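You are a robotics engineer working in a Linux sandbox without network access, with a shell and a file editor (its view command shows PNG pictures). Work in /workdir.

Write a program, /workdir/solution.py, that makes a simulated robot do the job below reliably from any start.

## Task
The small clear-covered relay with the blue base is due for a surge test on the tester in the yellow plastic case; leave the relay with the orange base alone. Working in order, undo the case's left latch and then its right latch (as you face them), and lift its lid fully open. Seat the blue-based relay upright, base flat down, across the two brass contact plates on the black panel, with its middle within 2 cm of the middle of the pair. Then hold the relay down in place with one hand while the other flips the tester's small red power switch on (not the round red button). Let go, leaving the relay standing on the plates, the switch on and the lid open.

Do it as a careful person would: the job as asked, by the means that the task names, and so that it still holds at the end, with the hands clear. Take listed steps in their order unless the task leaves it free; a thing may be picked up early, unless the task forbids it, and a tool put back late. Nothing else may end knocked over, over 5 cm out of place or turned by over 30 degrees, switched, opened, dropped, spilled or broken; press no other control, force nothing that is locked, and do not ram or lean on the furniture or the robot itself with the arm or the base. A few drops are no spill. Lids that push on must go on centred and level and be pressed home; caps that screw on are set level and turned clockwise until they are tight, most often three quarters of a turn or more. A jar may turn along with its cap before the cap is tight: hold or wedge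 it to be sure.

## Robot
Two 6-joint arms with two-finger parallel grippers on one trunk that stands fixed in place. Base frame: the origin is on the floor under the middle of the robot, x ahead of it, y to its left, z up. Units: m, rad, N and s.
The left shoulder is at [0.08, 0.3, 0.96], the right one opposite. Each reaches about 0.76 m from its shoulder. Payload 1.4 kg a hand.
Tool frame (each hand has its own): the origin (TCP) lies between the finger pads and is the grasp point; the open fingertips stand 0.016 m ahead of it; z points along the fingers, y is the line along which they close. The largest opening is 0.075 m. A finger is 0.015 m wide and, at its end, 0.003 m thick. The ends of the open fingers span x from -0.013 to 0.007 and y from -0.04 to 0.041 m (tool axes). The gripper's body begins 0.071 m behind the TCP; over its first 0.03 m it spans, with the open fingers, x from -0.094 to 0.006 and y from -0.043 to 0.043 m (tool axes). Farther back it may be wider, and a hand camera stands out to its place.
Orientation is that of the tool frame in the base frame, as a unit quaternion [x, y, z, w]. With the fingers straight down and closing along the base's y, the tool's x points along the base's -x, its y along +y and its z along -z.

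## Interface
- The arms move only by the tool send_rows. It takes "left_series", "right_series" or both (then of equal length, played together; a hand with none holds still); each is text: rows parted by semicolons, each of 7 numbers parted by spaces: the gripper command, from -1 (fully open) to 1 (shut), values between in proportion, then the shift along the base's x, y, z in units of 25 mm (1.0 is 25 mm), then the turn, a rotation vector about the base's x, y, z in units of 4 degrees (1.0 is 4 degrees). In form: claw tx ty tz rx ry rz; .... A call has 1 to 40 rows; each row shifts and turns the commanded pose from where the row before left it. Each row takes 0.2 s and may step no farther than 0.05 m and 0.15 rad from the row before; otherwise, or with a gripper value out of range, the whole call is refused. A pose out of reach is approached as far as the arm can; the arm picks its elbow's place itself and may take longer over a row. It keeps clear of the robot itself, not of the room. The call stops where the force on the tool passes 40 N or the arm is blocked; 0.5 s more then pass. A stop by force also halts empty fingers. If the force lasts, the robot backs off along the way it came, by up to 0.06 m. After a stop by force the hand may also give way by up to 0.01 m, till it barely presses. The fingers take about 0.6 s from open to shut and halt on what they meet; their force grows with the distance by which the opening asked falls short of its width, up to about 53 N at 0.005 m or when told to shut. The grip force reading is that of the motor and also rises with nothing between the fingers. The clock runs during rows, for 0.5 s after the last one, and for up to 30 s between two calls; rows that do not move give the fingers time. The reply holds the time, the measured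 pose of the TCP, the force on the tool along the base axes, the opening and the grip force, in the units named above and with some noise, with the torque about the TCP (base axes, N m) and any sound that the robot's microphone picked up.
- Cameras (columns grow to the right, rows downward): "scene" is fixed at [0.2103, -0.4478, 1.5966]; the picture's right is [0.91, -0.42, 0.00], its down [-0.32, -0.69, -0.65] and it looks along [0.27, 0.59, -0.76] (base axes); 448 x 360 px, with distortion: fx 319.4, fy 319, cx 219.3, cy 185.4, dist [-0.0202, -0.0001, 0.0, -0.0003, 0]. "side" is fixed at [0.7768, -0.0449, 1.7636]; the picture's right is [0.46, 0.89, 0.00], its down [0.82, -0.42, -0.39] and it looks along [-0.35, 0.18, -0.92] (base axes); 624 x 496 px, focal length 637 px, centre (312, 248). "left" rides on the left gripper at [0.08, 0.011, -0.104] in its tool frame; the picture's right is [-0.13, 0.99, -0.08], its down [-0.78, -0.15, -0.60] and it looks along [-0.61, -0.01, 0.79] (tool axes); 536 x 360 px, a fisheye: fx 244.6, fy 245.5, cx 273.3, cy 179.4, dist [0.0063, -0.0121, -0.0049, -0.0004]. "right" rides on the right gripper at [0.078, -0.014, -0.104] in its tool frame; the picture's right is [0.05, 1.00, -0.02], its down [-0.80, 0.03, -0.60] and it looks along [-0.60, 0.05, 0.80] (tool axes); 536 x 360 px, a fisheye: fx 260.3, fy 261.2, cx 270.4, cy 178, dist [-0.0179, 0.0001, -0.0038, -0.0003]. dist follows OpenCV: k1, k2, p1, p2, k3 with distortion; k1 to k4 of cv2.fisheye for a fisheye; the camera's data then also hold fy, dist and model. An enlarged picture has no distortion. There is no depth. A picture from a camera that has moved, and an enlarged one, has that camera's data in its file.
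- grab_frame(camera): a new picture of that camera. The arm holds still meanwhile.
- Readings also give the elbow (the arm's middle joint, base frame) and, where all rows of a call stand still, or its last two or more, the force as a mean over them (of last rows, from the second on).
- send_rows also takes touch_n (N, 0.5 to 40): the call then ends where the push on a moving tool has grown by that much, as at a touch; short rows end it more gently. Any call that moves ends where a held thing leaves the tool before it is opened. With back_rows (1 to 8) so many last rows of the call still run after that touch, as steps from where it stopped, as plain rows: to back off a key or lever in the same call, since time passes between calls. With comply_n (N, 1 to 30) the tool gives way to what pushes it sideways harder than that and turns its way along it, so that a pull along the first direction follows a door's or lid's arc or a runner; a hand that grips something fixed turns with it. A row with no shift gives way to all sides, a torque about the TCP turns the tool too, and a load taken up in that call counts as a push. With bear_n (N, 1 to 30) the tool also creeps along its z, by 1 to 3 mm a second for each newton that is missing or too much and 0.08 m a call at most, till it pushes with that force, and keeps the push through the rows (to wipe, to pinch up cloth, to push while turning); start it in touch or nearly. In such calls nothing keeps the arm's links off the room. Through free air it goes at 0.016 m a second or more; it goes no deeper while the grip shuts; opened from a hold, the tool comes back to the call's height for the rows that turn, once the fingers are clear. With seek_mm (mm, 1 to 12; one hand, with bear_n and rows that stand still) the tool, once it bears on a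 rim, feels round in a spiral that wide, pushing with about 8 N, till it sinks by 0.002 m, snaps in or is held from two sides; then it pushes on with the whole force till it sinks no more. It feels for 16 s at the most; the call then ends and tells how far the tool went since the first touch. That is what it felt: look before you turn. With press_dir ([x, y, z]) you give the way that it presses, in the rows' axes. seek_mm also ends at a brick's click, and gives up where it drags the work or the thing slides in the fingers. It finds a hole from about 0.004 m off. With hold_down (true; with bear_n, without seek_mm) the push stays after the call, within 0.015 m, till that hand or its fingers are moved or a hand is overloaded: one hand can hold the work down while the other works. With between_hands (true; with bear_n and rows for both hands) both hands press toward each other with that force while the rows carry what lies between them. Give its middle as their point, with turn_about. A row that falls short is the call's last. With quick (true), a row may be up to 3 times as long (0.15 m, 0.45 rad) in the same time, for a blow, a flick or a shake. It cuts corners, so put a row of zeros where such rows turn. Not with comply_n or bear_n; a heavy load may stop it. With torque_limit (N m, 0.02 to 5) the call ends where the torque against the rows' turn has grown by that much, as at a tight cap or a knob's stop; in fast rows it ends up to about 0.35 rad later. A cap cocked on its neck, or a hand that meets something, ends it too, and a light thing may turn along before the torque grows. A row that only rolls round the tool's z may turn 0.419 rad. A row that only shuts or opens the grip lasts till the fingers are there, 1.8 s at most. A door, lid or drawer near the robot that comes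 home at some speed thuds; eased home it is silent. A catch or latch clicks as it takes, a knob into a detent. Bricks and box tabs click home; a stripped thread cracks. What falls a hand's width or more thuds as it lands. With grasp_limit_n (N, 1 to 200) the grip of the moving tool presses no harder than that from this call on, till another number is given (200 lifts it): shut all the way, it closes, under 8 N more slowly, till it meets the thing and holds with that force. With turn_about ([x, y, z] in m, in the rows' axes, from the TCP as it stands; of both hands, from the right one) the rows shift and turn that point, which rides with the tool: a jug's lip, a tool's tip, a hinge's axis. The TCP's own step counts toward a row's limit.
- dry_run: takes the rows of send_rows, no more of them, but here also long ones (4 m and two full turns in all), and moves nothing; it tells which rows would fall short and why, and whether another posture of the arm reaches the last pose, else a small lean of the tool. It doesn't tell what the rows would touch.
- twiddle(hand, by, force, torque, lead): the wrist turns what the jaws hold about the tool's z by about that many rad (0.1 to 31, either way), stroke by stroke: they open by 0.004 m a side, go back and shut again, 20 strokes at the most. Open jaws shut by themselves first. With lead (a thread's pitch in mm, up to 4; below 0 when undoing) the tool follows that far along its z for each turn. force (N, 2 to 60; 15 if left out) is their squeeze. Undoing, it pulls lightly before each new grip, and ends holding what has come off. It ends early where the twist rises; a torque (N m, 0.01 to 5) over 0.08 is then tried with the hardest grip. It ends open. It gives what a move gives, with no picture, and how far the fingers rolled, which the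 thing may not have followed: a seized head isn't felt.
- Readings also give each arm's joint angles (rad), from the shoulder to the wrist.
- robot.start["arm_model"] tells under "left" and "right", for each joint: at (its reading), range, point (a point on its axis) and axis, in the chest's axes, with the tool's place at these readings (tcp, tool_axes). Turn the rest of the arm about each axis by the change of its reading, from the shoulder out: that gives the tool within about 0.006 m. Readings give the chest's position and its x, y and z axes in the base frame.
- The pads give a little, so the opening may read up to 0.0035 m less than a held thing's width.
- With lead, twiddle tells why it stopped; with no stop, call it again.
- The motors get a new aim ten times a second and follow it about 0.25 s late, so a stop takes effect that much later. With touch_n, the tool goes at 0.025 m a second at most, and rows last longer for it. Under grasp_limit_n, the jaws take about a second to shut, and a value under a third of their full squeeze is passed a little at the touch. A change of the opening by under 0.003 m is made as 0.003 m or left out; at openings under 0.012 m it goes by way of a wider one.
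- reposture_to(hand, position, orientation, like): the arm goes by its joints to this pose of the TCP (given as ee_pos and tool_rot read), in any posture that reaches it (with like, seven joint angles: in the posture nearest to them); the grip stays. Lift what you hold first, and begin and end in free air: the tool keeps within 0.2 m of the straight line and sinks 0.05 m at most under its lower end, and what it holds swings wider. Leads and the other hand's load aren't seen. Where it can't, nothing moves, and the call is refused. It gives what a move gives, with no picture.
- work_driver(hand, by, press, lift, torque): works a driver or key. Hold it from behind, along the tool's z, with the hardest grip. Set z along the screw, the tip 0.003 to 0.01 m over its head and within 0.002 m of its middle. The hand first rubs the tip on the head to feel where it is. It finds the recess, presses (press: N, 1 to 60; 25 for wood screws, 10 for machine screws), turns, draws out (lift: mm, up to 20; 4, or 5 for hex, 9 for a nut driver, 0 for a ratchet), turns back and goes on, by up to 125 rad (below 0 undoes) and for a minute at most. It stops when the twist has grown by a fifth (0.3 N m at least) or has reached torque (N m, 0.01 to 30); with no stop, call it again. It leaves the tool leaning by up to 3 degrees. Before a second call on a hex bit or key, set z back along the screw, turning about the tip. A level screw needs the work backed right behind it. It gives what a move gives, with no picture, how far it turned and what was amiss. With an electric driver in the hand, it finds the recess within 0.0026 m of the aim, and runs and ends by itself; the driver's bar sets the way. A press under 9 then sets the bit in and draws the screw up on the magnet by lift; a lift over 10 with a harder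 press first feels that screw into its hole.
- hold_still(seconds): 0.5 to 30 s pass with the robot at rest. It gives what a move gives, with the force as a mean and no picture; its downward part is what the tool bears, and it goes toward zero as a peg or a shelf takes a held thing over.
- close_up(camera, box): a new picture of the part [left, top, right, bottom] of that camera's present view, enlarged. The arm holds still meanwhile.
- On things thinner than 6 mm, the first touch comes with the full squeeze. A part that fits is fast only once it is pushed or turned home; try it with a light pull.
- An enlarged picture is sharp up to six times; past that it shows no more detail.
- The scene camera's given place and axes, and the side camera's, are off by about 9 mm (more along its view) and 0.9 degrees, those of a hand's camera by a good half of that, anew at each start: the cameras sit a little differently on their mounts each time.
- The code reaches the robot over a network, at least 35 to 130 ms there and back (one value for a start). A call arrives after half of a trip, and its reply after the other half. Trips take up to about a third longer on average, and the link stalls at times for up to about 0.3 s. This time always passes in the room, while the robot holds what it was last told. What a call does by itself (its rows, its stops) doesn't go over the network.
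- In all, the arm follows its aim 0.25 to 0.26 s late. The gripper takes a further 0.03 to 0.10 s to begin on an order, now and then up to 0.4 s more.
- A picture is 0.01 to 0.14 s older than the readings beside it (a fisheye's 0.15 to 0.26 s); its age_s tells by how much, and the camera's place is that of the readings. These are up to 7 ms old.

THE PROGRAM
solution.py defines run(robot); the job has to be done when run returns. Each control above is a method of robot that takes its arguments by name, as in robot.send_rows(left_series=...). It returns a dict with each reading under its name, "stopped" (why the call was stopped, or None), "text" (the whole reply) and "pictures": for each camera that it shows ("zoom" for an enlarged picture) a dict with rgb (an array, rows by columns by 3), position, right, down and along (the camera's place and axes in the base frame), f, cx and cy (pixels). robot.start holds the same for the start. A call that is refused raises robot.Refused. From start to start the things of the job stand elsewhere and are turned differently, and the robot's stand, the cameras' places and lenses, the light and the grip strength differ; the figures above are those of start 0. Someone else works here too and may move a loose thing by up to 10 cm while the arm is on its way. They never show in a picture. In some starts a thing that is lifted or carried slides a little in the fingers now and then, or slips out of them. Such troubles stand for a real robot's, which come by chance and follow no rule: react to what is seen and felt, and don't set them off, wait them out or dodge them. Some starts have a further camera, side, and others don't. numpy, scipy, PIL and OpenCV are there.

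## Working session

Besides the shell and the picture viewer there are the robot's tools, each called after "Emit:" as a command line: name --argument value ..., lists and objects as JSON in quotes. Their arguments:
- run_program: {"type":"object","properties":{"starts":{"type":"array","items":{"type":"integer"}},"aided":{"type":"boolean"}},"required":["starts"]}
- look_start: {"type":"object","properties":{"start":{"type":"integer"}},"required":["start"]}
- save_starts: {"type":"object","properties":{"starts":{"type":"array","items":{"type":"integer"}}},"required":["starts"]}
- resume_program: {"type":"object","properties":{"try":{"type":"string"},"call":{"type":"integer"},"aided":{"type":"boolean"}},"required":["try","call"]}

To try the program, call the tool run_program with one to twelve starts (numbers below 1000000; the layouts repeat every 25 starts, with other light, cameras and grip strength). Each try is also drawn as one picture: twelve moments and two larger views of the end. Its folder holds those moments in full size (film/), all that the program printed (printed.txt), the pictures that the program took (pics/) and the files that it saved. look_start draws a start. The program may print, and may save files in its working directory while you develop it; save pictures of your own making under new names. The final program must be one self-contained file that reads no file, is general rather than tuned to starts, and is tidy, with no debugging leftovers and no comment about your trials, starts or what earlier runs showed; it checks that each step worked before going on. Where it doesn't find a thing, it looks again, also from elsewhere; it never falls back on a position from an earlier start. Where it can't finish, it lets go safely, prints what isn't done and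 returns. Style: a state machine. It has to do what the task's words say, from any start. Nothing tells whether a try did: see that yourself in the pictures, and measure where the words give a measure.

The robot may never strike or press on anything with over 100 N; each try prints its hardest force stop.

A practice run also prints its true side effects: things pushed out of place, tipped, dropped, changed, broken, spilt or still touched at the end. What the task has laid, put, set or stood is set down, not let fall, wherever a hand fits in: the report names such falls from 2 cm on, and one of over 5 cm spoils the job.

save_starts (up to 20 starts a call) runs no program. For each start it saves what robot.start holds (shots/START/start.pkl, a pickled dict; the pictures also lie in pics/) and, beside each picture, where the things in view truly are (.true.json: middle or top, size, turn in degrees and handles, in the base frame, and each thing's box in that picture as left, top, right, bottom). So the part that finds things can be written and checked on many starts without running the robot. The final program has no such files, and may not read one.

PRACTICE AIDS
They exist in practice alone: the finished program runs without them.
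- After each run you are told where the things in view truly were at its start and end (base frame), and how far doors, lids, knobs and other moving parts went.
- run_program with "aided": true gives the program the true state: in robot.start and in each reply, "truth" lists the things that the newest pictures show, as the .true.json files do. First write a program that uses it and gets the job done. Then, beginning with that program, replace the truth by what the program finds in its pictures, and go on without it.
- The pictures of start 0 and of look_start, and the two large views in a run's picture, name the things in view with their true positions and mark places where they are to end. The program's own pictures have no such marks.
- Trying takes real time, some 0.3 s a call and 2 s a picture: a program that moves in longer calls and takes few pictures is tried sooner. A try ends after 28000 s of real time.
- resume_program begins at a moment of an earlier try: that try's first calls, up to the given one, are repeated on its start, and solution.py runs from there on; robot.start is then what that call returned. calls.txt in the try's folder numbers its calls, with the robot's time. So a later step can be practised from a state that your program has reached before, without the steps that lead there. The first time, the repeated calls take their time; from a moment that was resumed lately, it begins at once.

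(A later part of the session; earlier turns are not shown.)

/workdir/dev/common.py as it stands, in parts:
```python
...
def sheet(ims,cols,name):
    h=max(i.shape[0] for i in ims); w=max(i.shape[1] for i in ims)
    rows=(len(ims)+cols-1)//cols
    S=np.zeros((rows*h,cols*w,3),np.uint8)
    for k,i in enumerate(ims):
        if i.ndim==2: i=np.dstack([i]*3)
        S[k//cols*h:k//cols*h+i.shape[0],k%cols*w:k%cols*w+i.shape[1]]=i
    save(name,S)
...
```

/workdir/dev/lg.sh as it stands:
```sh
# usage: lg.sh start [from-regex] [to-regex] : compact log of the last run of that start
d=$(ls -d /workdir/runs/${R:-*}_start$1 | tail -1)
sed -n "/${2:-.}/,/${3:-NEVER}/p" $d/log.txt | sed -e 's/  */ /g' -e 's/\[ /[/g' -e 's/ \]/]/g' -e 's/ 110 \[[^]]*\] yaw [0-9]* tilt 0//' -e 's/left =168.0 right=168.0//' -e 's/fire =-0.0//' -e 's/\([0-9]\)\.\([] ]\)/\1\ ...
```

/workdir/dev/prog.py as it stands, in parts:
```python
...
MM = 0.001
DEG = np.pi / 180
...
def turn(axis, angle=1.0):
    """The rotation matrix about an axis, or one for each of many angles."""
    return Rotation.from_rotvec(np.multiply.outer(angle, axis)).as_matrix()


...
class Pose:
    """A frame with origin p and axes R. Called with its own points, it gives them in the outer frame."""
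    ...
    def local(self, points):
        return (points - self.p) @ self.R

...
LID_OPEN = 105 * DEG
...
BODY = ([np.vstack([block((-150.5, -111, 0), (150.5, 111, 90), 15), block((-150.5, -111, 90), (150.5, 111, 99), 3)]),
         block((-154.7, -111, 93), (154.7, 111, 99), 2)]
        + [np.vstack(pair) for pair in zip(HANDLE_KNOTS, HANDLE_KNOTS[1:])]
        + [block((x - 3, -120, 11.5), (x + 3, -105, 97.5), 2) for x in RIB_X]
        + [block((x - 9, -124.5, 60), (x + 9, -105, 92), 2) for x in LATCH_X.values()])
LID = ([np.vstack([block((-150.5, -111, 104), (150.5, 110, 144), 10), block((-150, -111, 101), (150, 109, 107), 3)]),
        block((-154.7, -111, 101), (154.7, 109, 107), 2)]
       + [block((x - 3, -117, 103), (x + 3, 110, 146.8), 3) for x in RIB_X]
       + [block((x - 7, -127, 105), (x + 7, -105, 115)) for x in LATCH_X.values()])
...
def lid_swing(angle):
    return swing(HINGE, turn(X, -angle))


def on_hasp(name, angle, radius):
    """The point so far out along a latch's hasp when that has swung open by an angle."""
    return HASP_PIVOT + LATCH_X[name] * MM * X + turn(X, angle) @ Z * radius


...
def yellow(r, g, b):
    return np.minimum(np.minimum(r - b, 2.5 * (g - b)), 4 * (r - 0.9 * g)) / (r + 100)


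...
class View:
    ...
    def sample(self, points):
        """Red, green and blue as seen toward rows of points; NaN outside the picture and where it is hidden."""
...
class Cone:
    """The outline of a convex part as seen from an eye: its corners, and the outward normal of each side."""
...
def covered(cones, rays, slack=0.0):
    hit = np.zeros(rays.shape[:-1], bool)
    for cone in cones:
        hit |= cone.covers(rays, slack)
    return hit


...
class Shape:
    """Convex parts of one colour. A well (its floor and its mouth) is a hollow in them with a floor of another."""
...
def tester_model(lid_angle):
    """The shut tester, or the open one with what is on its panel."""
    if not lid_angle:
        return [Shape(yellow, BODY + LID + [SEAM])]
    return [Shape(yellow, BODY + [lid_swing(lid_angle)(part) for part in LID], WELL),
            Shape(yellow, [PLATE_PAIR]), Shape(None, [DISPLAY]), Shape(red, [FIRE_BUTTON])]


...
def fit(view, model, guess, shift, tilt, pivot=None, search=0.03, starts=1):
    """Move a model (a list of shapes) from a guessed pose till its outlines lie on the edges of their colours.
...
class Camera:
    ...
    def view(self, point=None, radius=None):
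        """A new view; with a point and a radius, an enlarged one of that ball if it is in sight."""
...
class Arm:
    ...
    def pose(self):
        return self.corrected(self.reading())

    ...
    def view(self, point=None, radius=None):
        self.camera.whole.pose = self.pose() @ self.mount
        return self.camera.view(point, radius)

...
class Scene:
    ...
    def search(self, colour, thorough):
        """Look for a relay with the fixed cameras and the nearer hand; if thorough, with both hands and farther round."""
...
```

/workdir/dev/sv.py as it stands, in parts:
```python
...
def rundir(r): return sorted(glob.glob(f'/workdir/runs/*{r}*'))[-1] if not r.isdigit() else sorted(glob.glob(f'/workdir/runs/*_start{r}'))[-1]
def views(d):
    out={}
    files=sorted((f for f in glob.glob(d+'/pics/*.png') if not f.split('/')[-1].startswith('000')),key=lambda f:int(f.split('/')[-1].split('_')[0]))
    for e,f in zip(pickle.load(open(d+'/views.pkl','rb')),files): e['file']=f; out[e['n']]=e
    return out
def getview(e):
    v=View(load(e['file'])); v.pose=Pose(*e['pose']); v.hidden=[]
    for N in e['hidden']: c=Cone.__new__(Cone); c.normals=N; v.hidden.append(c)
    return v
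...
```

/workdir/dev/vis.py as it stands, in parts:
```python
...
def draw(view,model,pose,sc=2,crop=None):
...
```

```bash
cd /workdir/dev && cat > lat.py <<'E'
import glob,re,sys
import numpy as np
bs=sys.argv[1:]
def nums(s): return np.array([float(x) for x in re.findall(r'-?\d+\.?\d*',s)])
for d in sorted(glob.glob('/workdir/runs/*_start*')):
    if d.split('/')[-1][:3] not in bs: continue
    L=[re.sub(r'\s+',' ',l) for l in open(d+'/log.txt')]
    last=None
    for i,l in enumerate(L):
        if 'undo_latch/grip' in l and 'gap 0' not in l:
            tip=lambda l: nums(re.search(r'tip \[(.*?)\]',l)[1]).round().astype(int).tolist()
            o=re.search(r'\] (h\S+ t\S+ y\S+)',L[i-1])[1]
            F=nums(re.search(r'F \[(.*?)\]',L[i-1])[1]).round().astype(int).tolist()
            nxt=next((m for m in L[i:] if 'TRUE' in m),None)
            c0,c1=(nums(re.search(r'TRUE case (.*?) left',m)[1]) for m in(last,nxt))
            sw=next((m for m in L[i+1:i+6] if '_latch/undo_latch' in m),L[i])
            print(d.split('/')[-1].replace('_start',':'),l.split()[0],l.split()[1],o,tip(L[i-1]),'F',F[1:],'->',tip(l)[1:],re.search(r'gap \S+ ?\S*',l)[0],'end',tip(sw),re.search(r'left =\S+ right=\S+',nxt)[0].replace('left =','').replace('right=',''),'mv',(c1-c0).round()[[0,1,3]].astype(int).tolist(), (re.search(r'hasp \d+',nxt) or [''])[0])
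        if 'TRUE' in l: last=l
E
python3 lat.py 023 024 025
```

```text
023:1 [27] r h1 t24 y-0 [-101, -114, 111] F [1, 10] -> [-119, 113] gap 9.2  end [-88, -138, 27] 168.0 0.0 mv [0, 0, 0] hasp 168
023:1 [42] r h-0 t33 y180 [101, -116, 110] F [3, 10] -> [-121, 111] gap 11.7  end [87, -138, 26] 168.0 168.0 mv [0, 0, 0] hasp 168
023:10 [25] r h1 t24 y0 [-102, -113, 114] F [3, 11] -> [-118, 116] gap 9.2  end [-87, -130, 30] 168.0 0.0 mv [0, 0, 0] hasp 168
023:10 [66] r h-3 t25 y179 [102, -116, 114] F [4, 8] -> [-121, 116] gap 10.7  end [86, -134, 28] 168.0 168.0 mv [1, 0, 0] hasp 168
023:11 [24] r h1 t24 y0 [-100, -112, 112] F [2, 10] -> [-117, 114] gap 10.5  end [-85, -134, 25] 168.0 0.0 mv [1, -1, 0] hasp 164
023:11 [37] r h-2 t24 y180 [100, -114, 112] F [2, 8] -> [-119, 114] gap 10.1  end [85, -135, 25] 168.0 168.0 mv [0, 0, 0] hasp 164
023:12 [27] r h1 t24 y0 [-100, -113, 113] F [-8, 10] -> [-117, 115] gap 9.0  end [-87, -131, 27] 168.0 0.0 mv [1, 0, 0] hasp 164
023:12 [40] r h-3 t31 y180 [102, -114, 113] F [7, 9] -> [-119, 115] gap 10.5  end [89, -132, 33] 168.0 168.0 mv [0, 0, 0] hasp 168
023:2 [25] l h-9 t24 y170 [-102, -111, 113] F [-1, 10] -> [-117, 112] gap 11.9  end [-105, -124, 34] 160.0 0.0 mv [1, 0, 0] hasp 160
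023:2 [38] r h0 t23 y-180 [102, -109, 112] F [-6, 6] -> [-114, 114] gap 10.4  end [87, -133, 35] 160.0 167.9 mv [3, 2, 1] hasp 168
023:5 [26] l h-11 t23 y170 [-99, -114, 113] F [-2, 10] -> [-120, 113] gap 11.8  end [-114, -136, 24] 168.0 0.0 mv [1, 0, 0] hasp 168
023:5 [54] r h-2 t33 y179 [102, -114, 112] F [5, 9] -> [-119, 114] gap 10.6  end [92, -128, 24] 168.0 152.5 mv [1, 0, 0] hasp 148
023:7 [25] r h1 t24 y0 [-101, -114, 112] F [-1, 9] -> [-118, 114] gap 10.3  end [-86, -132, 25] 168.0 0.0 mv [0, 0, 0] hasp 168
023:7 [38] r h-3 t24 y179 [100, -115, 114] F [-1, 8] -> [-119, 114] gap 11.4  end [84, -135, 24] 168.0 168.0 mv [1, 0, 0] hasp 168
024:11 [24] r h2 t24 y0 [-101, -113, 112] F [2, 8] -> [-117, 115] gap 10.5  end [-85, -134, 25] 168.0 0.0 mv [1, -1, 0] hasp 164
024:11 [40] r h-2 t24 y180 [98, -114, 111] F [-1, 8] -> [-118, 113] gap 10.5  end [85, -135, 26] 168.0 168.0 mv [0, 0, 0] hasp 168
024:7 [24] r h0 t23 y0 [-100, -114, 112] F [-1, 9] -> [-118, 114] gap 9.9  end [-86, -132, 22] 168.0 0.0 mv [0, 0, 0] hasp 164
024:7 [37] r h-2 t24 y180 [100, -114, 113] F [-3, 8] -> [-118, 115] gap 9.9  end [86, -134, 25] 168.0 168.0 mv [1, 0, 0] hasp 164
025:1 [26] r h0 t29 y-0 [-100, -114, 112] F [0, 10] -> [-118, 114] gap 9.3  end [-87, -136, 25] 168.0 0.0 mv [0, 0, 0] hasp 168
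025:1 [41] r h-1 t44 y180 [103, -116, 111] F [0, 8] -> [-119, 115] gap 11.2  end [103, -101, 112] 168.0 4.3 mv [21, 19, 6] hasp 156
025:11 [24] r h2 t24 y0 [-100, -113, 112] F [1, 10] -> [-117, 115] gap 9.8  end [-85, -134, 24] 168.0 0.0 mv [1, -1, 0] hasp 164
025:11 [37] r h-2 t23 y179 [101, -114, 112] F [2, 8] -> [-119, 113] gap 10.9  end [96, -71, 114] 168.0 4.4 mv [44, 5, 11] 
025:11 [55] r h-0 t23 y-180 [97, -115, 111] F [3, 10] -> [-118, 112] gap 9.5  end [85, -137, 23] 168.0 168.0 mv [1, 0, 0] hasp 168
025:18 [25] r h-0 t44 y-0 [-100, -113, 115] F [-2, 11] -> [-116, 120] gap 11.0  end [-88, -133, 26] 168.0 0.0 mv [2, 1, 0] hasp 164
025:18 [40] r h-1 t39 y180 [102, -113, 114] F [-4, 11] -> [-116, 117] gap 11.0  end [85, -132, 28] 168.0 168.0 mv [0, 2, 0] hasp 164
025:19 [25] r h0 t50 y0 [-100, -113, 115] F [-6, 12] -> [-114, 120] gap 10.9  end [-89, -125, 36] 4.3 0.0 mv [2, 1, -1] hasp 0
025:19 [43] r h-0 t50 y0 [-101, -112, 115] F [-5, 11] -> [-114, 120] gap 10.9  end [-87, -125, 36] 4.3 0.0 mv [2, 1, 0] hasp 0
025:19 [59] l h-21 t23 y160 [-101, -114, 111] F [-4, 9] -> [-118, 112] gap 9.8  end [-111, -133, 25] 168.0 0.0 mv [0, 0, 0] hasp 164
025:19 [75] r h-0 t46 y-180 [103, -115, 119] F [-2, 11] -> [-117, 124] gap 10.9  end [88, -134, 28] 168.0 168.0 mv [2, 1, 0] hasp 160
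025:21 [24] r h2 t24 y0 [-101, -114, 115] F [0, 10] -> [-119, 118] gap 9.6  end [-86, -133, 26] 168.0 0.0 mv [1, -1, 0] hasp 164
025:21 [37] r h-1 t24 y180 [100, -116, 117] F [0, 8] -> [-120, 119] gap 9.9  end [85, -136, 26] 168.0 168.0 mv [0, 0, 0] hasp 168
025:4 [26] r h1 t23 y0 [-101, -112, 111] F [-2, 7] -> [-117, 113] gap 10.3  end [-86, -134, 24] 168.0 0.0 mv [1, -1, 0] hasp 168
025:4 [39] r h-2 t23 y180 [101, -114, 112] F [1, 8] -> [-118, 114] gap 9.6  end [88, -64, 116] 168.0 0.0 mv [48, 10, 14] 
025:4 [55] r h-2 t23 y180 [100, -113, 110] F [0, 9] -> [-117, 112] gap 10.8  end [86, -134, 22] 168.0 168.0 mv [1, 0, 0] hasp 164
025:6 [25] l h-10 t24 y170 [-103, -110, 117] F [-2, 10] -> [-116, 117] gap 11.9  end [-105, -125, 32] 158.9 0.0 mv [0, 1, 0] hasp 156
025:6 [38] l h-21 t39 y160 [100, -112, 117] F [-3, 10] -> [-116, 120] gap 11.5  end [95, -127, 38] 159.0 160.7 mv [-1, 1, 0] hasp 164
025:7 [24] r h1 t23 y0 [-100, -114, 112] F [-2, 9] -> [-119, 114] gap 10.6  end [-86, -131, 24] 168.0 0.0 mv [0, 0, 0] hasp 164
025:7 [37] r h-3 t24 y179 [101, -114, 112] F [-4, 9] -> [-118, 115] gap 9.5  end [85, -134, 24] 168.0 168.0 mv [1, 0, 0] hasp 168
```

```bash
cd /workdir/dev && cat vis.py common.py | head -80; python3 sv.py 1 2 1.6 30 45
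```

```text
from common import *
from prog import *
def undist(p):
    p=dict(p)
    if p.get('model')=='radial':
        K=np.array([[p['f'],0,p['cx']-.5],[0,p['fy'],p['cy']-.5],[0,0,1]]); p['rgb']=cv2.undistort(p['rgb'],K,np.array(p['dist'],float)); del p['model'],p['dist']
    return p
def draw(view,model,pose,sc=2,crop=None):
    im=view.rgb*min(2.5,255/np.percentile(view.rgb,97)) if crop else view.rgb
    im=cv2.resize(im.clip(0,255).astype(np.uint8),None,fx=sc,fy=sc,interpolation=cv2.INTER_CUBIC); allp=[]
    for sh,col in zip(model,[(0,255,255),(255,0,255),(0,255,0)]):
        P,N=sh.outline(pose.local(view.pose.p),5/sc/view.f); px=(view.project(pose(P))+.5)*sc-.5; allp.append(px)
        for u in px: cv2.circle(im,(int(round(u[0])),int(round(u[1]))),1,col,-1)
    if crop:
        c=np.vstack(allp).mean(0); im=cv2.getRectSubPix(im,(crop,crop),(float(int(c[0])+.5),float(int(c[1])+.5)))
    if view.pose.R[2,1]>0.3: im=im[::-1,::-1]
    return im
import json,glob,pickle,numpy as np,cv2
def truth(s):
    T={}
    for f in glob.glob(f'/workdir/shots/{s}/pics/*.true.json'):
        for t in json.load(open(f))['things']: T[t['name']]=t
    return T
def start(s): return pickle.load(open(f'/workdir/shots/{s}/start.pkl','rb'))
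def save(name,rgb): cv2.imwrite(name,np.ascontiguousarray(rgb[...,::-1]))
def sheet(ims,cols,name):
    h=max(i.shape[0] for i in ims); w=max(i.shape[1] for i in ims)
    rows=(len(ims)+cols-1)//cols
    S=np.zeros((rows*h,cols*w,3),np.uint8)
    for k,i in enumerate(ims):
        if i.ndim==2: i=np.dstack([i]*3)
        S[k//cols*h:k//cols*h+i.shape[0],k%cols*w:k%cols*w+i.shape[1]]=i
    save(name,S)
def load(path):
    p=json.load(open(path[:-4]+'.json'))
    p={k:(np.array(v) if isinstance(v,list) else v) for k,v in p.items()}
    p['rgb']=cv2.imread(path)[...,::-1].copy(); return p
def lab(im,s):
    im=np.ascontiguousarray(im).copy(); cv2.putText(im,str(s),(5,20),0,0.6,(255,0,255),2); return im
```

View /workdir/dev/v/s.png

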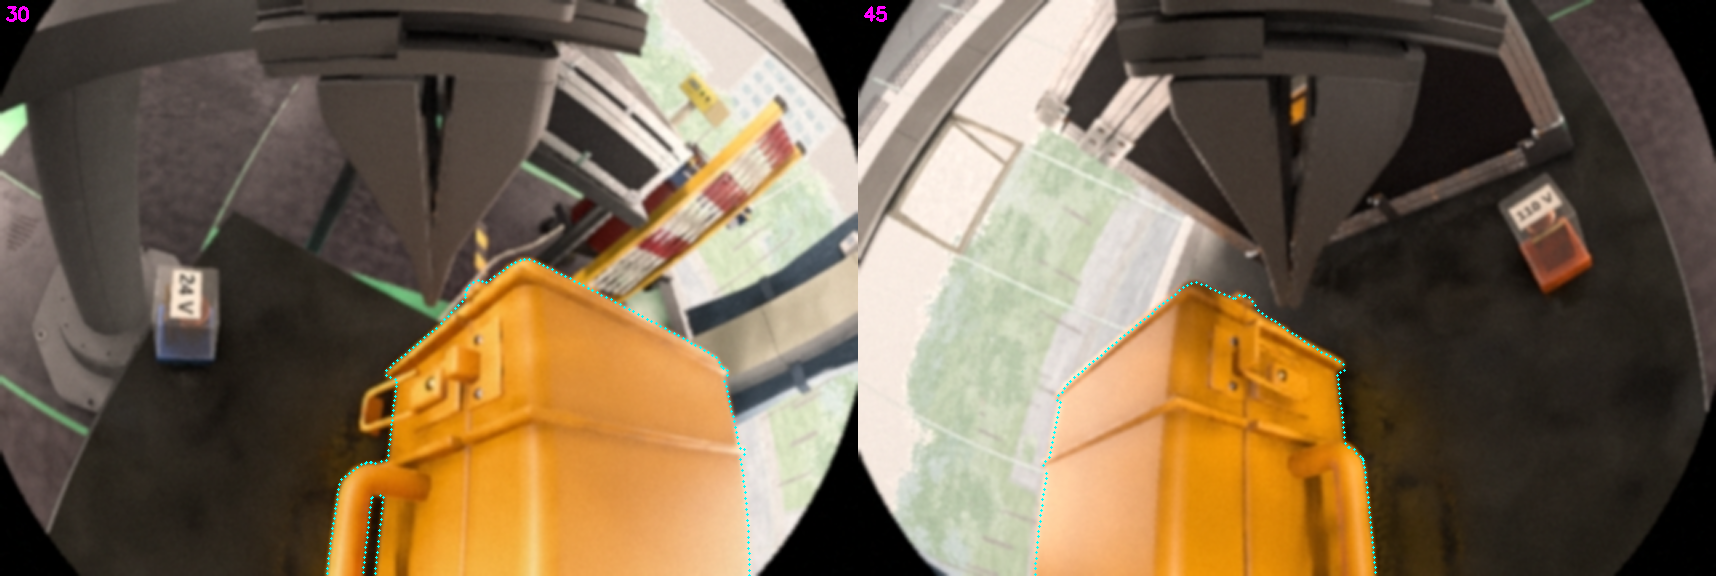

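```bash
cd /workdir/dev && cat > hs.py <<'E'
from sv import *
def score(view, tester, name):
    frame = np.array([(x, 0, r) for x in (-11, 11) for r in (34, 40, 46)] + [(x, -5, 51) for x in (-8, -4, 0, 4, 8)])
    around = np.array([(x, 0, r) for x in (-20, 0, 20) for r in (32, 38)])
    angles, scores = np.arange(0, 170, 4) * DEG, []
    body = [Cone(tester(part), view.pose.p) for part in BODY + LID]
    for angle in angles:
        points = (tester @ Pose(on_hasp(name, 0, 0), turn(X, angle)))(np.vstack([frame, around]) * MM)
        points = points + np.arange(-3, 4)[:, None, None] * MM * tester.R[:, 0]
        tint = np.ma.masked_invalid(np.maximum(yellow(*view.sample(points)), 0))
        tint[covered(body, points - view.pose.p, 0.01)] = np.ma.masked
        contrast = np.clip((tint[:, :len(frame)] - np.ma.median(tint[:, len(frame):])) / 0.15, 0, 1)
        scores.append(np.ma.filled(contrast, 0).mean(1).max())
    return angles[np.argmax(scores)], max(scores)
def score2(view, tester, name):
    frame = np.array([(x, 0, r) for x in (-11, 11) for r in (34, 40, 46)] + [(x, -5, 51) for x in (-8, -4, 0, 4, 8)])
    beside = np.array([(x, 0, r) for x in (-20, 20) for r in (34, 40, 46, 52)])
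    angles, scores = np.arange(100, 170, 4) * DEG, []
    body = [Cone(tester(part), view.pose.p) for part in BODY + LID]
    for angle in angles:
        points = (tester @ Pose(on_hasp(name, 0, 0), turn(X, angle)))(np.vstack([frame, beside]) * MM)
        points = points + np.arange(-3, 4)[:, None, None] * MM * tester.R[:, 0]
        tint = np.ma.masked_invalid(np.maximum(yellow(*view.sample(points)), 0))
        tint[covered(body, points - view.pose.p, 0.01)] = np.ma.masked
        contrast = np.clip((tint[:, :len(frame)] - np.ma.median(tint[:, len(frame):]) - 0.08) / 0.12, 0, 1)
        scores.append(np.ma.filled(contrast, 0).mean(1).max())
    return angles[np.argmax(scores)], max(scores)
R=[]
for d in sorted(glob.glob('/workdir/runs/0[12]*_start*')):
    try: V=views(d)
    except Exception: continue
    for n,e in V.items():
        if e['name'] not in('left','right') or e['lid'] or not e['fits'] or e['fits'][-1][0]!='register' or e['fits'][-1][3]<.5: continue
        who,vp,P,q=e['fits'][-1]; T=Pose(*P); c=T.local(vp[0])
        if not(150<abs(c[0])*1000<220 and c[1]<-0.15 and c[2]>.2): continue
        name='left' if c[0]<0 else 'right'
        try: true=e['truth'][f'surge counter tester {name} latch']['now']
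        except KeyError: continue
        v=getview(e); v.pose=Pose(*vp)
        R.append((d.split('/')[-1],n,true,*score(v,T,name),*score2(v,T,name)))
print(len(R))
for k in(4,6):
    print('closed worst',[(r[0],r[1],r[2],round(r[k],2)) for r in sorted((r for r in R if r[2]<60),key=lambda r:-r[k])[:5]])
    print('open worst',[(r[0],r[1],r[2],round(r[k],2)) for r in sorted((r for r in R if r[2]>=60),key=lambda r:r[k])[:6]])
E
python3 hs.py | sed 's/np.float64//g'
```

```text
21
closed worst [('020_start22', 20, 0.0, (0.3)), ('021_start22', 20, 0.0, (0.29)), ('025_start19', 54, 4.3, (0.27)), ('021_start22', 10, 0.0, (0.26)), ('020_start22', 10, 0.0, (0.24))]
open worst [('023_start2', 29, 160.0, (0.99)), ('020_start22', 29, 168.0, (1.0)), ('021_start20', 43, 168.0, (1.0)), ('021_start22', 30, 168.0, (1.0)), ('022_start19', 29, 168.0, (1.0)), ('022_start6', 28, 157.3, (1.0))]
closed worst [('021_start22', 20, 0.0, (0.01)), ('020_start22', 10, 0.0, (0.0)), ('020_start22', 20, 0.0, (0.0)), ('021_start20', 34, 0.0, (0.0)), ('021_start22', 10, 0.0, (0.0))]
open worst [('023_start2', 29, 160.0, (1.0)), ('020_start22', 29, 168.0, (1.0)), ('021_start20', 43, 168.0, (1.0)), ('021_start22', 30, 168.0, (1.0)), ('022_start19', 29, 168.0, (1.0)), ('022_start6', 28, 157.3, (1.0))]
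```

```bash
cd /workdir/dev && python3 - <<'E'
import re
s=open('hs.py').read()
s=s.replace("""        if not(150<abs(c[0])*1000<220 and c[1]<-0.15 and c[2]>.2): continue
        name='left' if c[0]<0 else 'right'
""","""        tip=T.local(Pose(*vp)(np.array([0,0,.14])))
        if not(75<abs(tip[0])*1000<125 and -.18<tip[1]<-0.13 and .14<tip[2]<.19): continue
        name='left' if tip[0]<0 else 'right'
""")
open('hs.py','w').write(s)
E
python3 hs.py | sed 's/np.float64//g'
```

```text
109
closed worst [('025_start19', 67, 0.0, (0.6)), ('023_start4', 53, 0.0, (0.47)), ('025_start18', 20, 0.0, (0.46)), ('023_start4', 30, 0.0, (0.44)), ('022_start19', 33, 0.0, (0.42))]
open worst [('021_start20', 47, 168.0, (0.0)), ('023_start2', 46, 160.0, (0.0)), ('025_start1', 74, 168.0, (0.0)), ('025_start19', 83, 168.0, (0.0)), ('025_start21', 45, 168.0, (0.0)), ('025_start1', 30, 168.0, (0.8))]
closed worst [('023_start1', 35, 0.0, (0.24)), ('023_start10', 20, 0.0, (0.24)), ('022_start10', 20, 0.0, (0.22)), ('025_start6', 33, 0.0, (0.22)), ('022_start19', 33, 0.0, (0.2))]
open worst [('023_start2', 46, 160.0, (0.0)), ('025_start21', 45, 168.0, (0.0)), ('025_start1', 74, 168.0, (0.05)), ('025_start19', 83, 168.0, (0.39)), ('021_start20', 47, 168.0, (0.45)), ('023_start2', 42, 167.9, (0.98))]
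```

```bash
cd /workdir/dev && cat > t.py <<'E'
exec(open('hs.py').read().split('R=[]')[0])
e=views(rundir('025_start1')[:-1])[45]; who,vp,P,q=e['fits'][-1]; v=getview(e); v.pose=Pose(*vp)
print(score(v,Pose(*P),'right'),score2(v,Pose(*P),'right'))
E
python3 t.py; R=025 sh lg.sh 4 '^\[9[0-9]\]' '^\[112\]' | head -50
```

```text
(np.float64(2.722713633111154), np.float64(0.5350114630930352)) (np.float64(2.792526803190927), np.float64(0.15358355099504645))
[90] r <module>/open_lid 20 tip [-97.8 189.2 326.5] h-0 t89 y-103 F [4.3 -12.1 -2] gap 15.0 
[91] r open_lid/grip 3 tip [-97.9 188.9 327.3] h-0 t89 y-79 F [3.3 -5.1 -0.7] gap 39.9 
[92] r open_lid/nudge 5 tip [-99.7 156.5 354.1] h-0 t89 y-89 F [-2.5 5.6 -0.2] gap 39.9 
[93] r travel/travel 13 tip [20.7 -131.7 244.7] h7 t20 y-82 F [-1.2 6.9 2.3] gap 0.0 
[94] fit <genexpr> right 0.87 moved [3.3 -4.5 -1.5] [-0.6 0.2 -0.3]
[94] fit <genexpr> right 0.88 moved [3.4 -4.7 -1.8] [-0.7 -0 -0.2]
[94] lid 105 TRUE case [534.4 -326.8 757] -101.8  lid=105.0 24 [133.4 -284.1 29] yaw 4 tilt 0 power=-18.0 
[94] == OPEN_LID -> SEAT_RELAY cpu 44 t 196 TRUE case [534.4 -326.8 757] -101.8  lid=105.0 24 [133.4 -284.1 29] yaw 4 tilt 0 power=-18.0 
[95] r travel/travel 6 tip [33.5 -218.3 325.5] h8 t24 y-82 F [-0.7 0.1 -2] gap 0.0 
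[96] fit track_tester side 0.79 moved [0.7 0.1 0] [0 0 -0.2]
[97] r travel/travel 10 tip [128.4 -265.8 103.9] h-176 t24 y-86 F [-0.3 1 2.2] gap 56.5 
[98] fit spot right 0.62 moved [-3.5 -5.3 -0.9] [0 0 0.2]
[98] fit look_at_relay right 0.65 moved [-0.2 -0.2 -0.3] [-0.7 0.6 0]
[98] corr r [-0.9 -1.1 1.9] offset [4.9 -5.9 -11.3] skew [-0.3 0.1 0.2]
[98] relay [137.4 -285.5 29] h-63 t180 y-175 TRUE case [534.4 -326.8 757] -101.8  lid=105.0 24 [133.4 -284.1 29] yaw 4 tilt 0 power=-18.0 
[99] MOVED relay [83.1 -214.9 29] tilt 0
[99] r move_relay/reach 4 tip [134.8 -277.7 67.8] h-176 t24 y-85 F [-1.5 1.1 1.7] gap 56.5 
[100] r reach/settle 1 tip [137.1 -280.6 65.9] h-176 t25 y-85 F [-1.6 0.2 1.3] gap 56.5 
[101] r move_relay/nudge 4 tip [139.1 -290.8 37.3] h-176 t26 y-85 F [-0.5 0.1 6.8] gap 56.5 
[102] MOVED relay [82.9 -219 30] tilt 5
[102] r move_relay/settle 1 tip [139.2 -295.2 37.6] h-176 t27 y-85 F [1.6 2.6 7.2] gap 56.3 
[103] r move_relay/settle 1 tip [138.3 -295.3 36.8] h-176 t27 y-85 F [2.3 0.9 10.9] gap 56.3 
[104] r move_relay/settle 1 tip [138.3 -294.8 36.3] h-176 t26 y-85 F [1.9 -2.8 14.8] gap 56.3 
[105] r move_relay/settle 1 tip [138.1 -294.5 36.4] h-176 t27 y-85 F [1.9 0.2 14.7] gap 56.3 
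[106] r move_relay/settle 1 tip [138 -294.4 36.1] h-176 t27 y-85 F [1.9 -0.3 19.6] gap 56.3 
[107] MOVED relay [94.7 -216.6 33] tilt 21
[107] r move_relay/grip 3 tip [131.6 -292.4 36.5] h-178 t27 y-86 F [-0.1 1.4 21.4] gap 0.0 
[107] !! SETBACK the fingers missed the relay TRUE case [534.4 -326.8 757] -101.8  lid=105.0 24 [94.7 -216.6 33] yaw 4 tilt 21 power=-18.0 
[108] l let_go/relax 1 tip [-442.7 -349.1 329.7] h-17 t25 y-107 F [1.7 0.9 1.3] gap 52.9 
[109] MOVED relay [75.5 -217.5 29] tilt 0
[109] r let_go/relax 4 tip [132.9 -293.1 39.4] h-178 t27 y-86 F [-0.7 -1.4 -0.3] gap 0.0 
[110] r travel/travel 11 tip [34.7 -217.6 326.1] h7 t24 y-82 F [-1.2 3 1.8] gap 0.0 
[111] fit track_tester side 0.79 moved [0.7 0.1 0] [0 0 -0.2]
[112] r travel/travel 11 tip [-12 -327.9 117.3] h-48 t10 y-138 F [0.4 -0.3 0.5] gap 75.0 
```

```bash
cd /workdir/dev && R=025 sh lg.sh 18 '^\[4[6-9]\]' '^\[80\]' | grep -v settle | cut -c1-170| head -50; echo; R=025 sh lg.sh 6 '^\[10[5-9]\]' 'NEVER' | grep -v 'settle\|corr' | cut -c1-170 | head -70
```

```text
[46] fit track_tester side 0.88 moved [2.4 1.7 0] [0 0 -0.1]
[47] l travel/travel 12 tip [-96.6 -166.7 130.3] h-5 t60 y-94 F [-1.1 -0.8 1.1] gap 40.1 
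[48] fit register left 0.81 moved [-8.1 -4.5 -16.7] [-3.6 1.6 2.1]
[48] corr l [2.8 2.2 9.3] offset [4.3 17.4 14] skew [-1.8 0.2 2]
[49] l open_lid/reach 5 tip [-100.7 -119.8 108.1] h-4 t60 y-96 F [-7.2 -1.5 1.4] gap 40.1 
[52] l open_lid/nudge 1 tip [-99.3 -111 104.4] h-5 t60 y-95 F [-7 -2.4 0.9] gap 40.1 
[53] l open_lid/grip 3 tip [-100.6 -109.9 103.7] h-4 t60 y-96 F [0.9 -1.7 1.6] gap 15.8 
[54] l <module>/open_lid 40 tip [-102.5 22.7 315.8] h-4 t73 y-96 F [-8.4 -5.7 -2] gap 15.4 
[55] l <module>/open_lid 20 tip [-104.3 152.3 346.1] h-4 t90 y167 F [-9 -7 -1.7] gap 15.4 
[56] l open_lid/grip 3 tip [-100.8 152 347.2] h-4 t90 y64 F [-4 -4.5 -0.3] gap 40.3 
[57] l open_lid/nudge 5 tip [-98.5 117.6 362.1] h-5 t90 y-148 F [5.4 4.7 1] gap 40.3 
[58] l travel/travel 13 tip [-151.4 -75.4 203.6] h-50 t30 y-141 F [-1.7 -2.4 -2.3] gap 0.0 
[59] fit <genexpr> left 0.80 moved [9 -3.4 15.5] [-0.5 -1.5 -3]
[59] fit <genexpr> left 0.80 moved [9.4 -3.6 15.7] [-0.7 -2 -2.9]
[59] lid 96 TRUE case [679.6 102.2 756] -53.1  lid=105.0 24 [81.9 -241 29] yaw 53 tilt 0 power=-18.0 
[59] == OPEN_LID -> OPEN_LID cpu 29 t 130 TRUE case [679.6 102.2 756] -53.1  lid=105.0 24 [81.9 -241 29] yaw 53 tilt 0 power=-18.0 
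[60] l travel/travel 9 tip [-313.6 -224.1 311.3] h-54 t25 y-144 F [2.6 2.6 3.2] gap 0.0 
[61] fit track_tester side 0.77 moved [1.8 1.6 0] [0 0 0.1]
[62] l travel/travel 10 tip [-144.7 -26.8 170.3] h-47 t30 y-137 F [-7.7 -7.8 -1.3] gap 0.0 
[63] fit <genexpr> left 0.80 moved [11.9 1 13.8] [-0.2 -2.3 -3]
[63] fit <genexpr> left 0.79 moved [12.3 0.9 14.4] [-0.5 -2.8 -3]
[63] lid 95 TRUE case [679.6 102.2 756] -53.1  lid=105.0 24 [81.9 -241 29] yaw 53 tilt 0 power=-18.0 
[64] fit register left 0.79 moved [11.6 0.4 15.1] [-0.5 -2.8 -3.1]
[64] corr l [-8.2 -8.5 -8] offset [-3.8 8.9 6] skew [-3.4 3 -0.7]
[65] l travel/travel 13 tip [-96.1 112 365.8] h-15 t86 y-99 F [0.7 1 3.6] gap 40.1 
[66] l open_lid/reach 5 tip [-95.2 158.2 341.2] h-15 t86 y-99 F [-5.8 -5.6 -2.2] gap 40.1 
[68] l open_lid/nudge 1 tip [-94.5 165.8 336.7] h-15 t85 y-102 F [-5.8 -6.8 -3.3] gap 40.1 
[69] l open_lid/grip 3 tip [-94.3 166.5 337.3] h-15 t85 y-102 F [-3.2 -5 -1.5] gap 0.0 
[69] !! SETBACK the fingers missed the lid's keeper TRUE case [679.6 102.2 756] -53.1  lid=105.0 24 [81.9 -241 29] yaw 53 tilt 0 power=-18.0 
[70] l let_go/relax 1 tip [-93.9 165.7 337.8] h-15 t85 y-103 F [-8.4 -7.7 -2.4] gap 0.0 
[71] l let_go/nudge 4 tip [-100.5 135.7 347.8] h-15 t84 y-110 F [5.5 6.1 1.6] gap 0.0 
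[72] r let_go/relax 1 tip [-7.4 -485.8 311.9] h-8 t26 y-100 F [0.2 0.1 -1.3] gap 0.0 
[73] l travel/travel 14 tip [-312.8 -224.1 310.8] h-53 t25 y-144 F [2.7 1.7 2.5] gap 0.0 
[74] fit track_tester side 0.79 moved [1.7 1.6 0] [0 0 0.1]
[75] l travel/travel 9 tip [-163.3 -42.5 179] h-47 t30 y-137 F [-3.1 -3.8 -1.6] gap 0.0 
[76] fit <genexpr> left 0.82 moved [1.6 1.5 -1] [0.3 0.3 0.1]
[76] fit <genexpr> left 0.79 moved [2.2 1.3 -0.3] [-0 -0.3 0]
[76] lid 102 TRUE case [679.6 102.2 756] -53.1  lid=105.0 24 [81.9 -241 29] yaw 53 tilt 0 power=-18.0 
[77] fit register left 0.79 moved [1.9 0.9 0.8] [0.2 -0.4 -0.1]
[77] corr l [-0.7 -0.5 -0.1] offset [-4.5 8.4 5.8] skew [-3.2 3.4 -0.9]
[77] == OPEN_LID -> SEAT_RELAY cpu 49 t 170 TRUE case [679.6 102.2 756] -53.1  lid=105.0 24 [81.9 -241 29] yaw 53 tilt 0 power=-18.0 
[78] l travel/travel 9 tip [-312.4 -225.9 312.3] h-54 t26 y-144 F [1.8 1.7 1.9] gap 0.0 
[79] fit track_tester side 0.88 moved [1.8 1.3 0] [0 0 -0.1]
[79] == SEAT_RELAY -> BRING_NEAR cpu 49 t 182 TRUE case [679.6 102.2 756] -53.1  lid=105.0 24 [81.9 -241 29] yaw 53 tilt 0 power=-18.0 
[80] fit track_tester side 0.88 moved [1.8 1.3 0] [0 0 -0.1]

[105] l slide_tester/nudge 6 tip [-77.1 -362.8 105.8] h1 t40 y178 F [-1.9 2.6 -1.2] gap 33.8 
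[105] == BRING_NEAR -> SWITCH_ON cpu 46 t 211 TRUE case [385 434 758] 0.0 left =159.1 right=160.8 lid=105.0 24 [80 5 113] yaw 1 tilt 0 power=-18.0 
[106] l travel/travel 10 tip [-78.9 -24.7 317.8] h-72 t25 y-163 F [4.5 0.1 3.4] gap 33.8 
[107] fit track_tester side 0.84 moved [13.2 5.6 0] [0 0 -3.4]
[108] r travel/travel 17 tip [-97.5 -79.7 213.3] h-20 t74 y-109 F [-0.9 -7.1 0.8] gap 0.0 
[109] fit register right 0.68 moved [-10.8 28.9 40.8] [4.7 -1.3 -1.3]
[110] fit <genexpr> right 0.67 moved [-0.6 2.5 -0.1] [0 0 0]
[110] fit <genexpr> right 0.73 moved [-0 1.2 -2.4] [0 0 0]
[111] l travel/travel 8 tip [47.2 -4.3 176.3] h-91 t30 y177 F [-2.7 0.1 1.4] gap 0.0 
[112] fit register left 0.80 moved [4.5 -0.1 2.2] [0.5 -0.2 -1.2]
[113] fit spot left 0.62 moved [0.6 0.9 0.9] [-0 -0 0.8]
[113] fit look_at_relay left 0.45 moved [8 0.5 -7.5] [1.6 -0.1 2.8]
[113] relay [87.4 4.7 113] h-181 t180 y93 TRUE case [385 434 758] 0.0 left =159.1 right=160.8 lid=105.0 24 [80 5 113] yaw 1 tilt 0 power=-18.0 
[114] l hold_down/reach 4 tip [80.8 2.7 170.8] h-93 t30 y178 F [-3.9 -1.8 -0.5] gap 0.0 
[116] l feel/nudge 1 tip [90.8 5.9 165.2] h-93 t31 y177 F [1.4 0.8 2.6] gap 0.0 
[117] l feel/nudge 1 tip [89.1 5.3 156.6] h-93 t30 y177 F [0.3 0.4 3.2] gap 0.0 
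[118] l feel/nudge 1 tip [89.5 5.5 153.6] h-93 t31 y177 F [0.7 0.9 0.5] gap 0.0 
[119] l feel/nudge 1 tip [92.1 5.9 153.7] h-92 t31 y177 F [2.3 2 4.9] gap 0.0 
[120] l feel/nudge 1 tip [93.5 5.9 154.1] h-92 t32 y177 F [2.2 1.6 5.3] gap 0.0 
[121] l feel/nudge 1 tip [93.5 5.9 154.1] h-92 t33 y177 F [2.5 0.9 5.6] gap 0.0 
[121] !! SETBACK the fingertips missed the relay's top TRUE case [385 434 758] 0.0 left =159.1 right=160.8 lid=105.0 24 [82 5 114] yaw 1 tilt 3 power=-18.0 
[122] l let_go/relax 2 tip [92.6 5 154.5] h-92 t33 y177 F [3.2 3.3 0] gap 0.0 
[123] l let_go/nudge 5 tip [71.1 3.9 192.7] h-92 t32 y177 F [-2.7 -1.9 -3.4] gap 0.0 
[124] r let_go/relax 1 tip [-79.8 -98.1 185.3] h-19 t70 y-107 F [-1.5 -3.5 0.3] gap 0.0 
[125] r let_go/nudge 4 tip [-91 -127.6 204.3] h-19 t69 y-107 F [1.8 6.5 1.1] gap 0.0 
[126] l travel/travel 8 tip [-90.4 -35.9 316.2] h-71 t25 y-160 F [-0.7 0.5 -1.8] gap 0.0 
[127] r travel/travel 16 tip [-111.9 -600.5 317.7] h-62 t25 y-152 F [2.2 2.9 2.8] gap 0.0 
[128] fit track_tester side 0.85 moved [-0 0.1 0] [0 0 -0.1]
[129] r travel/travel 17 tip [-97.3 -78.9 213.7] h-11 t75 y-102 F [-1.8 -6.3 0.5] gap 0.0 
[130] fit register right 0.79 moved [2.3 2.1 3.4] [0.5 -1.1 -0.3]
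[131] fit <genexpr> right 0.74 moved [1 0.3 1.1] [0 0 0]
[131] fit <genexpr> right 0.68 moved [1.5 0.7 -2.9] [0 0 0]
[132] l travel/travel 21 tip [56.3 -4.8 174.6] h-74 t21 y-73 F [0.2 0.7 2.6] gap 0.0 
[133] fit register left 0.86 moved [7 -3.3 6.1] [-2.4 -2.3 0.2]
[134] fit spot left 0.60 moved [-6.1 -0.5 0.2] [0 0 -2.8]
[134] fit look_at_relay left 0.61 moved [-0 -0 0] [-0 -0 -0]
[134] relay [81.3 4.2 113] h10 t180 y91 TRUE case [385 434 758] 0.0 left =159.1 right=160.8 lid=105.0 24 [81 5 113] yaw 1 tilt 0 power=-18.0 
[135] l hold_down/reach 3 tip [76.9 2 170] h-72 t20 y-73 F [-6 -3.9 -2.3] gap 0.0 
[137] l feel/nudge 1 tip [83.1 5.5 162.9] h-72 t21 y-73 F [2.9 0.3 2] gap 0.0 
[138] l feel/nudge 1 tip [81.8 4.8 153.9] h-72 t21 y-73 F [0.6 0.2 1.3] gap 0.0 
[139] l feel/nudge 1 tip [82.4 4.8 150.1] h-72 t21 y-73 F [-0.3 -0.2 1] gap 0.0 
[140] l feel/nudge 1 tip [81.4 4 146.7] h-72 t20 y-73 F [0.6 -0.3 1.6] gap 0.0 
[141] l feel/nudge 1 tip [82 5 144.5] h-72 t21 y-73 F [1.6 -0.2 2] gap 0.0 
[142] l feel/nudge 1 tip [83 5.1 143.4] h-72 t21 y-73 F [1.1 -0.8 2.4] gap 0.0 
[143] l feel/nudge 1 tip [84.5 5.1 143.3] h-73 t22 y-73 F [1.6 0.5 4.2] gap 0.0 
[144] MOVED relay [83 5 113] tilt 0
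[144] l switch_on/hold_down 8 tip [83.9 5.3 141.4] h-73 t21 y-73 F [-0.2 -0.7 9.2] gap 0.0 
[145] r flip/reach 10 tip [-99.7 -62.2 105.5] h-10 t75 y-102 F [0.7 0.9 1] gap 0.0 
[147] r feel/nudge 1 tip [-99.6 -54.9 103.4] h-10 t76 y-100 F [-4.3 -11.9 2.4] gap 0.0 
[148] r feel/nudge 1 tip [-99.5 -51.9 101.9] h-10 t76 y-100 F [-0.6 -3.2 1.2] gap 0.0 
[149] r feel/nudge 1 tip [-99 -48.5 101.1] h-10 t76 y-100 F [-3.3 -9.4 2.3] gap 0.0 
[150] r feel/nudge 1 tip [-98.9 -47.1 100.9] h-10 t75 y-100 F [-3.9 -13.1 3.5] gap 0.0 
[151] r feel/nudge 1 tip [-99 -43.8 102.5] h-10 t76 y-99 F [-2.7 -8.8 2.9] gap 0.0 
[152] r feel/nudge 1 tip [-99.3 -40.3 101.4] h-10 t76 y-99 F [-2.4 -8.5 2.2] gap 0.0 click 
[153] r flip/relax 1 tip [-98.8 -40.7 101.7] h-10 t76 y-99 F [-2 -7.9 1.4] gap 0.0 
[154] r <module>/switch_on 11 tip [-102 -74.5 195] h-10 t74 y-101 F [-0.8 -0.8 -3.1] gap 0.0 
[155] fit register right 0.65 moved [4 -4.3 2.3] [-0.4 0.1 -0.2]
[156] fit <genexpr> right 0.50 moved [-0.6 1.4 2.5] [0 0 0]
[156] fit <genexpr> right 0.69 moved [-0.2 0.5 0.1] [0 0 0]
[157] l switch_on/relax 4 tip [85.4 4.4 143.9] h-74 t22 y-73 F [5.7 3.4 0.3] gap 0.0 
[158] l <module>/switch_on 4 tip [57.7 -7.5 164.4] h-74 t20 y-73 F [2.2 0.9 -0.6] gap 0.0 
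[158] == SWITCH_ON -> PUT_BACK cpu 68 t 297 TRUE case [385 434 758] 0.0 left =159.2 right=160.9 lid=105.0 24 [83 5 113] yaw 1 tilt 0 power=18.0 
[159] l travel/travel 19 tip [-93.3 -34 318.9] h-69 t25 y-159 F [2.5 0.9 2.7] gap 0.0 
[160] r travel/travel 17 tip [-111.9 -602.2 317.1] h-62 t25 y-152 F [-0.6 1.1 -1.5] gap 0.0 
[161] fit track_tester side 0.84 moved [-0.1 -0 0] [0 0 -0.1]
[162] l travel/travel 10 tip [-5.4 -177.1 116.7] h1 t30 y-180 F [-6.4 3.8 -0.5] gap 33.8 
[163] fit register left 0.83 moved [-2.5 -2.6 -4.6] [0 -1.4 -0.6]
[164] l slide_tester/reach 5 tip [-3.3 -157.3 72.9] h1 t30 y-180 F [1.3 -1.8 1] gap 33.8 
[168] l slide_tester/nudge 3 tip [4.5 -142.2 55.3] h-2 t30 y180 F [0.2 0.2 0.9] gap 33.8 
[169] l slide_tester/grip 3 tip [4.8 -141.3 55.2] h-2 t30 y180 F [0.2 -1 1.3] gap 15.8 
```

```bash
cd /workdir/dev && cat > t.py <<'E'
from sv import *
ims=[]
for r,n in(('025_start18',59),('025_start18',76)):
    e=views('/workdir/runs/'+r)[n]; who,vp,P,q=max(e['fits'],key=lambda f:f[3]); v=getview(e); v.pose=Pose(*vp)
    ims.append(draw(v,tester_model(LID_OPEN),Pose(*P),1.6))
    print([ (a,round(fit(v,tester_model(a*DEG),Pose(*P),0.01,0.03,search=0.05)[1],2)) for a in range(85,116,5)])
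sheet(ims,2,'v/s.png')
E
python3 t.py | sed 's/np.float64//g'
```

```text
[(85, (0.78)), (90, (0.79)), (95, (0.81)), (100, (0.81)), (105, (0.79)), (110, (0.78)), (115, (0.76))]
[(85, (0.75)), (90, (0.76)), (95, (0.77)), (100, (0.78)), (105, (0.79)), (110, (0.77)), (115, (0.74))]
```

View /workdir/dev/v/s.png

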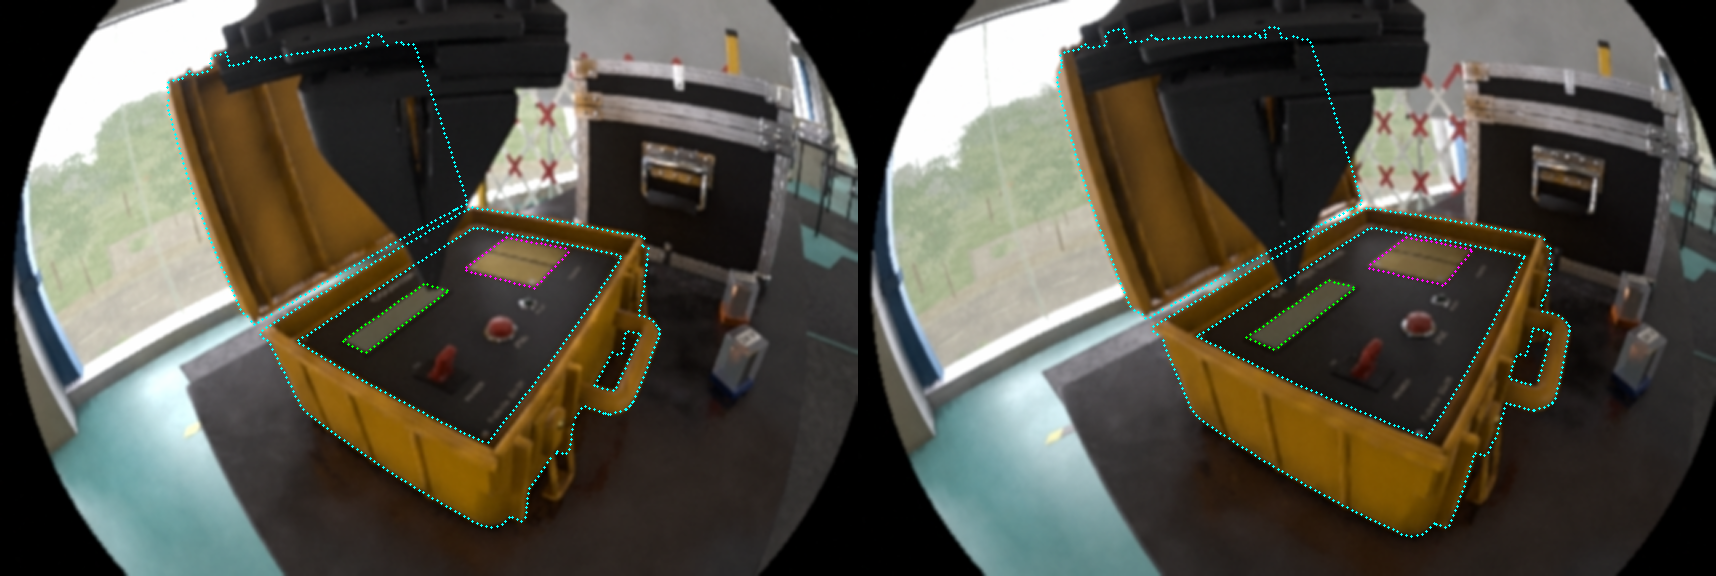

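```bash
cd /workdir/dev && for s in $(ls ../shots | sort -n); do ls ../shots/$s/pics | grep -q side || echo -n "$s "; done; echo "<- no side"; cat > t.py <<'E'
from sv import *
for d in sorted(glob.glob('/workdir/runs/02[2-5]*_start*')):
    try: V=views(d)
    except Exception: continue
    out=[]
    for n,e in V.items():
        if e['name'] in('side','scene') and e['lid'] and e['fits'] and e['fits'][-1][0]=='track_tester':
            who,vp,P,q=e['fits'][-1]; v=getview(e); v.pose=Pose(*vp)
            sup=[round(float(fit(v,[Shape(yellow,LID)],Pose(*P)@lid_swing(a*DEG),.001,0,search=.01)[1]),2) for a in (90,95,100,103,105,107,110)]
            out.append((e['name'],n,e['truth']['surge counter tester lid']['now'],sup)); break
    print(d.split('/')[-1],out)
E
python3 t.py
```

```text
<- no side
022_start10 [('side', 82, 105.0, [0.48, 0.58, 0.56, 0.83, 0.92, 0.79, 0.6])]
022_start19 []
022_start20 []
022_start6 [('side', 55, 105.0, [0.37, 0.64, 0.55, 0.66, 0.9, 0.85, 0.52])]
023_start1 [('side', 63, 105.0, [0.52, 0.6, 0.69, 0.89, 0.92, 0.88, 0.86])]
023_start10 [('side', 85, 105.0, [0.48, 0.58, 0.57, 0.85, 0.92, 0.73, 0.6])]
023_start11 [('side', 56, 78.5, [0.32, 0.38, 0.45, 0.44, 0.45, 0.45, 0.45])]
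023_start12 [('side', 60, 105.0, [0.46, 0.72, 0.59, 0.7, 0.83, 0.73, 0.64])]
023_start2 [('side', 59, 105.0, [0.36, 0.56, 0.44, 0.63, 0.91, 0.75, 0.45])]
023_start4 []
023_start5 [('side', 73, 105.0, [0.41, 0.63, 0.52, 0.59, 0.91, 0.68, 0.57])]
023_start7 [('side', 59, 105.0, [0.36, 0.58, 0.46, 0.67, 0.87, 0.82, 0.49])]
024_start11 []
024_start7 []
025_start1 [('side', 119, -0.0, [0.29, 0.3, 0.35, 0.36, 0.37, 0.38, 0.41])]
025_start11 [('side', 75, 105.0, [0.34, 0.5, 0.39, 0.65, 0.89, 0.57, 0.42])]
025_start18 [('side', 61, 105.0, [0.37, 0.63, 0.55, 0.75, 0.9, 0.64, 0.56])]
025_start19 [('side', 95, 105.0, [0.36, 0.49, 0.52, 0.78, 0.83, 0.67, 0.63])]
025_start21 [('side', 58, 105.0, [0.41, 0.65, 0.46, 0.73, 0.88, 0.6, 0.5])]
025_start4 [('side', 96, 105.0, [0.35, 0.65, 0.42, 0.7, 0.67, 0.55, 0.39])]
025_start6 [('side', 58, 105.0, [0.35, 0.58, 0.51, 0.6, 0.89, 0.87, 0.49])]
025_start7 [('side', 56, 105.0, [0.36, 0.56, 0.45, 0.66, 0.89, 0.83, 0.44])]
```

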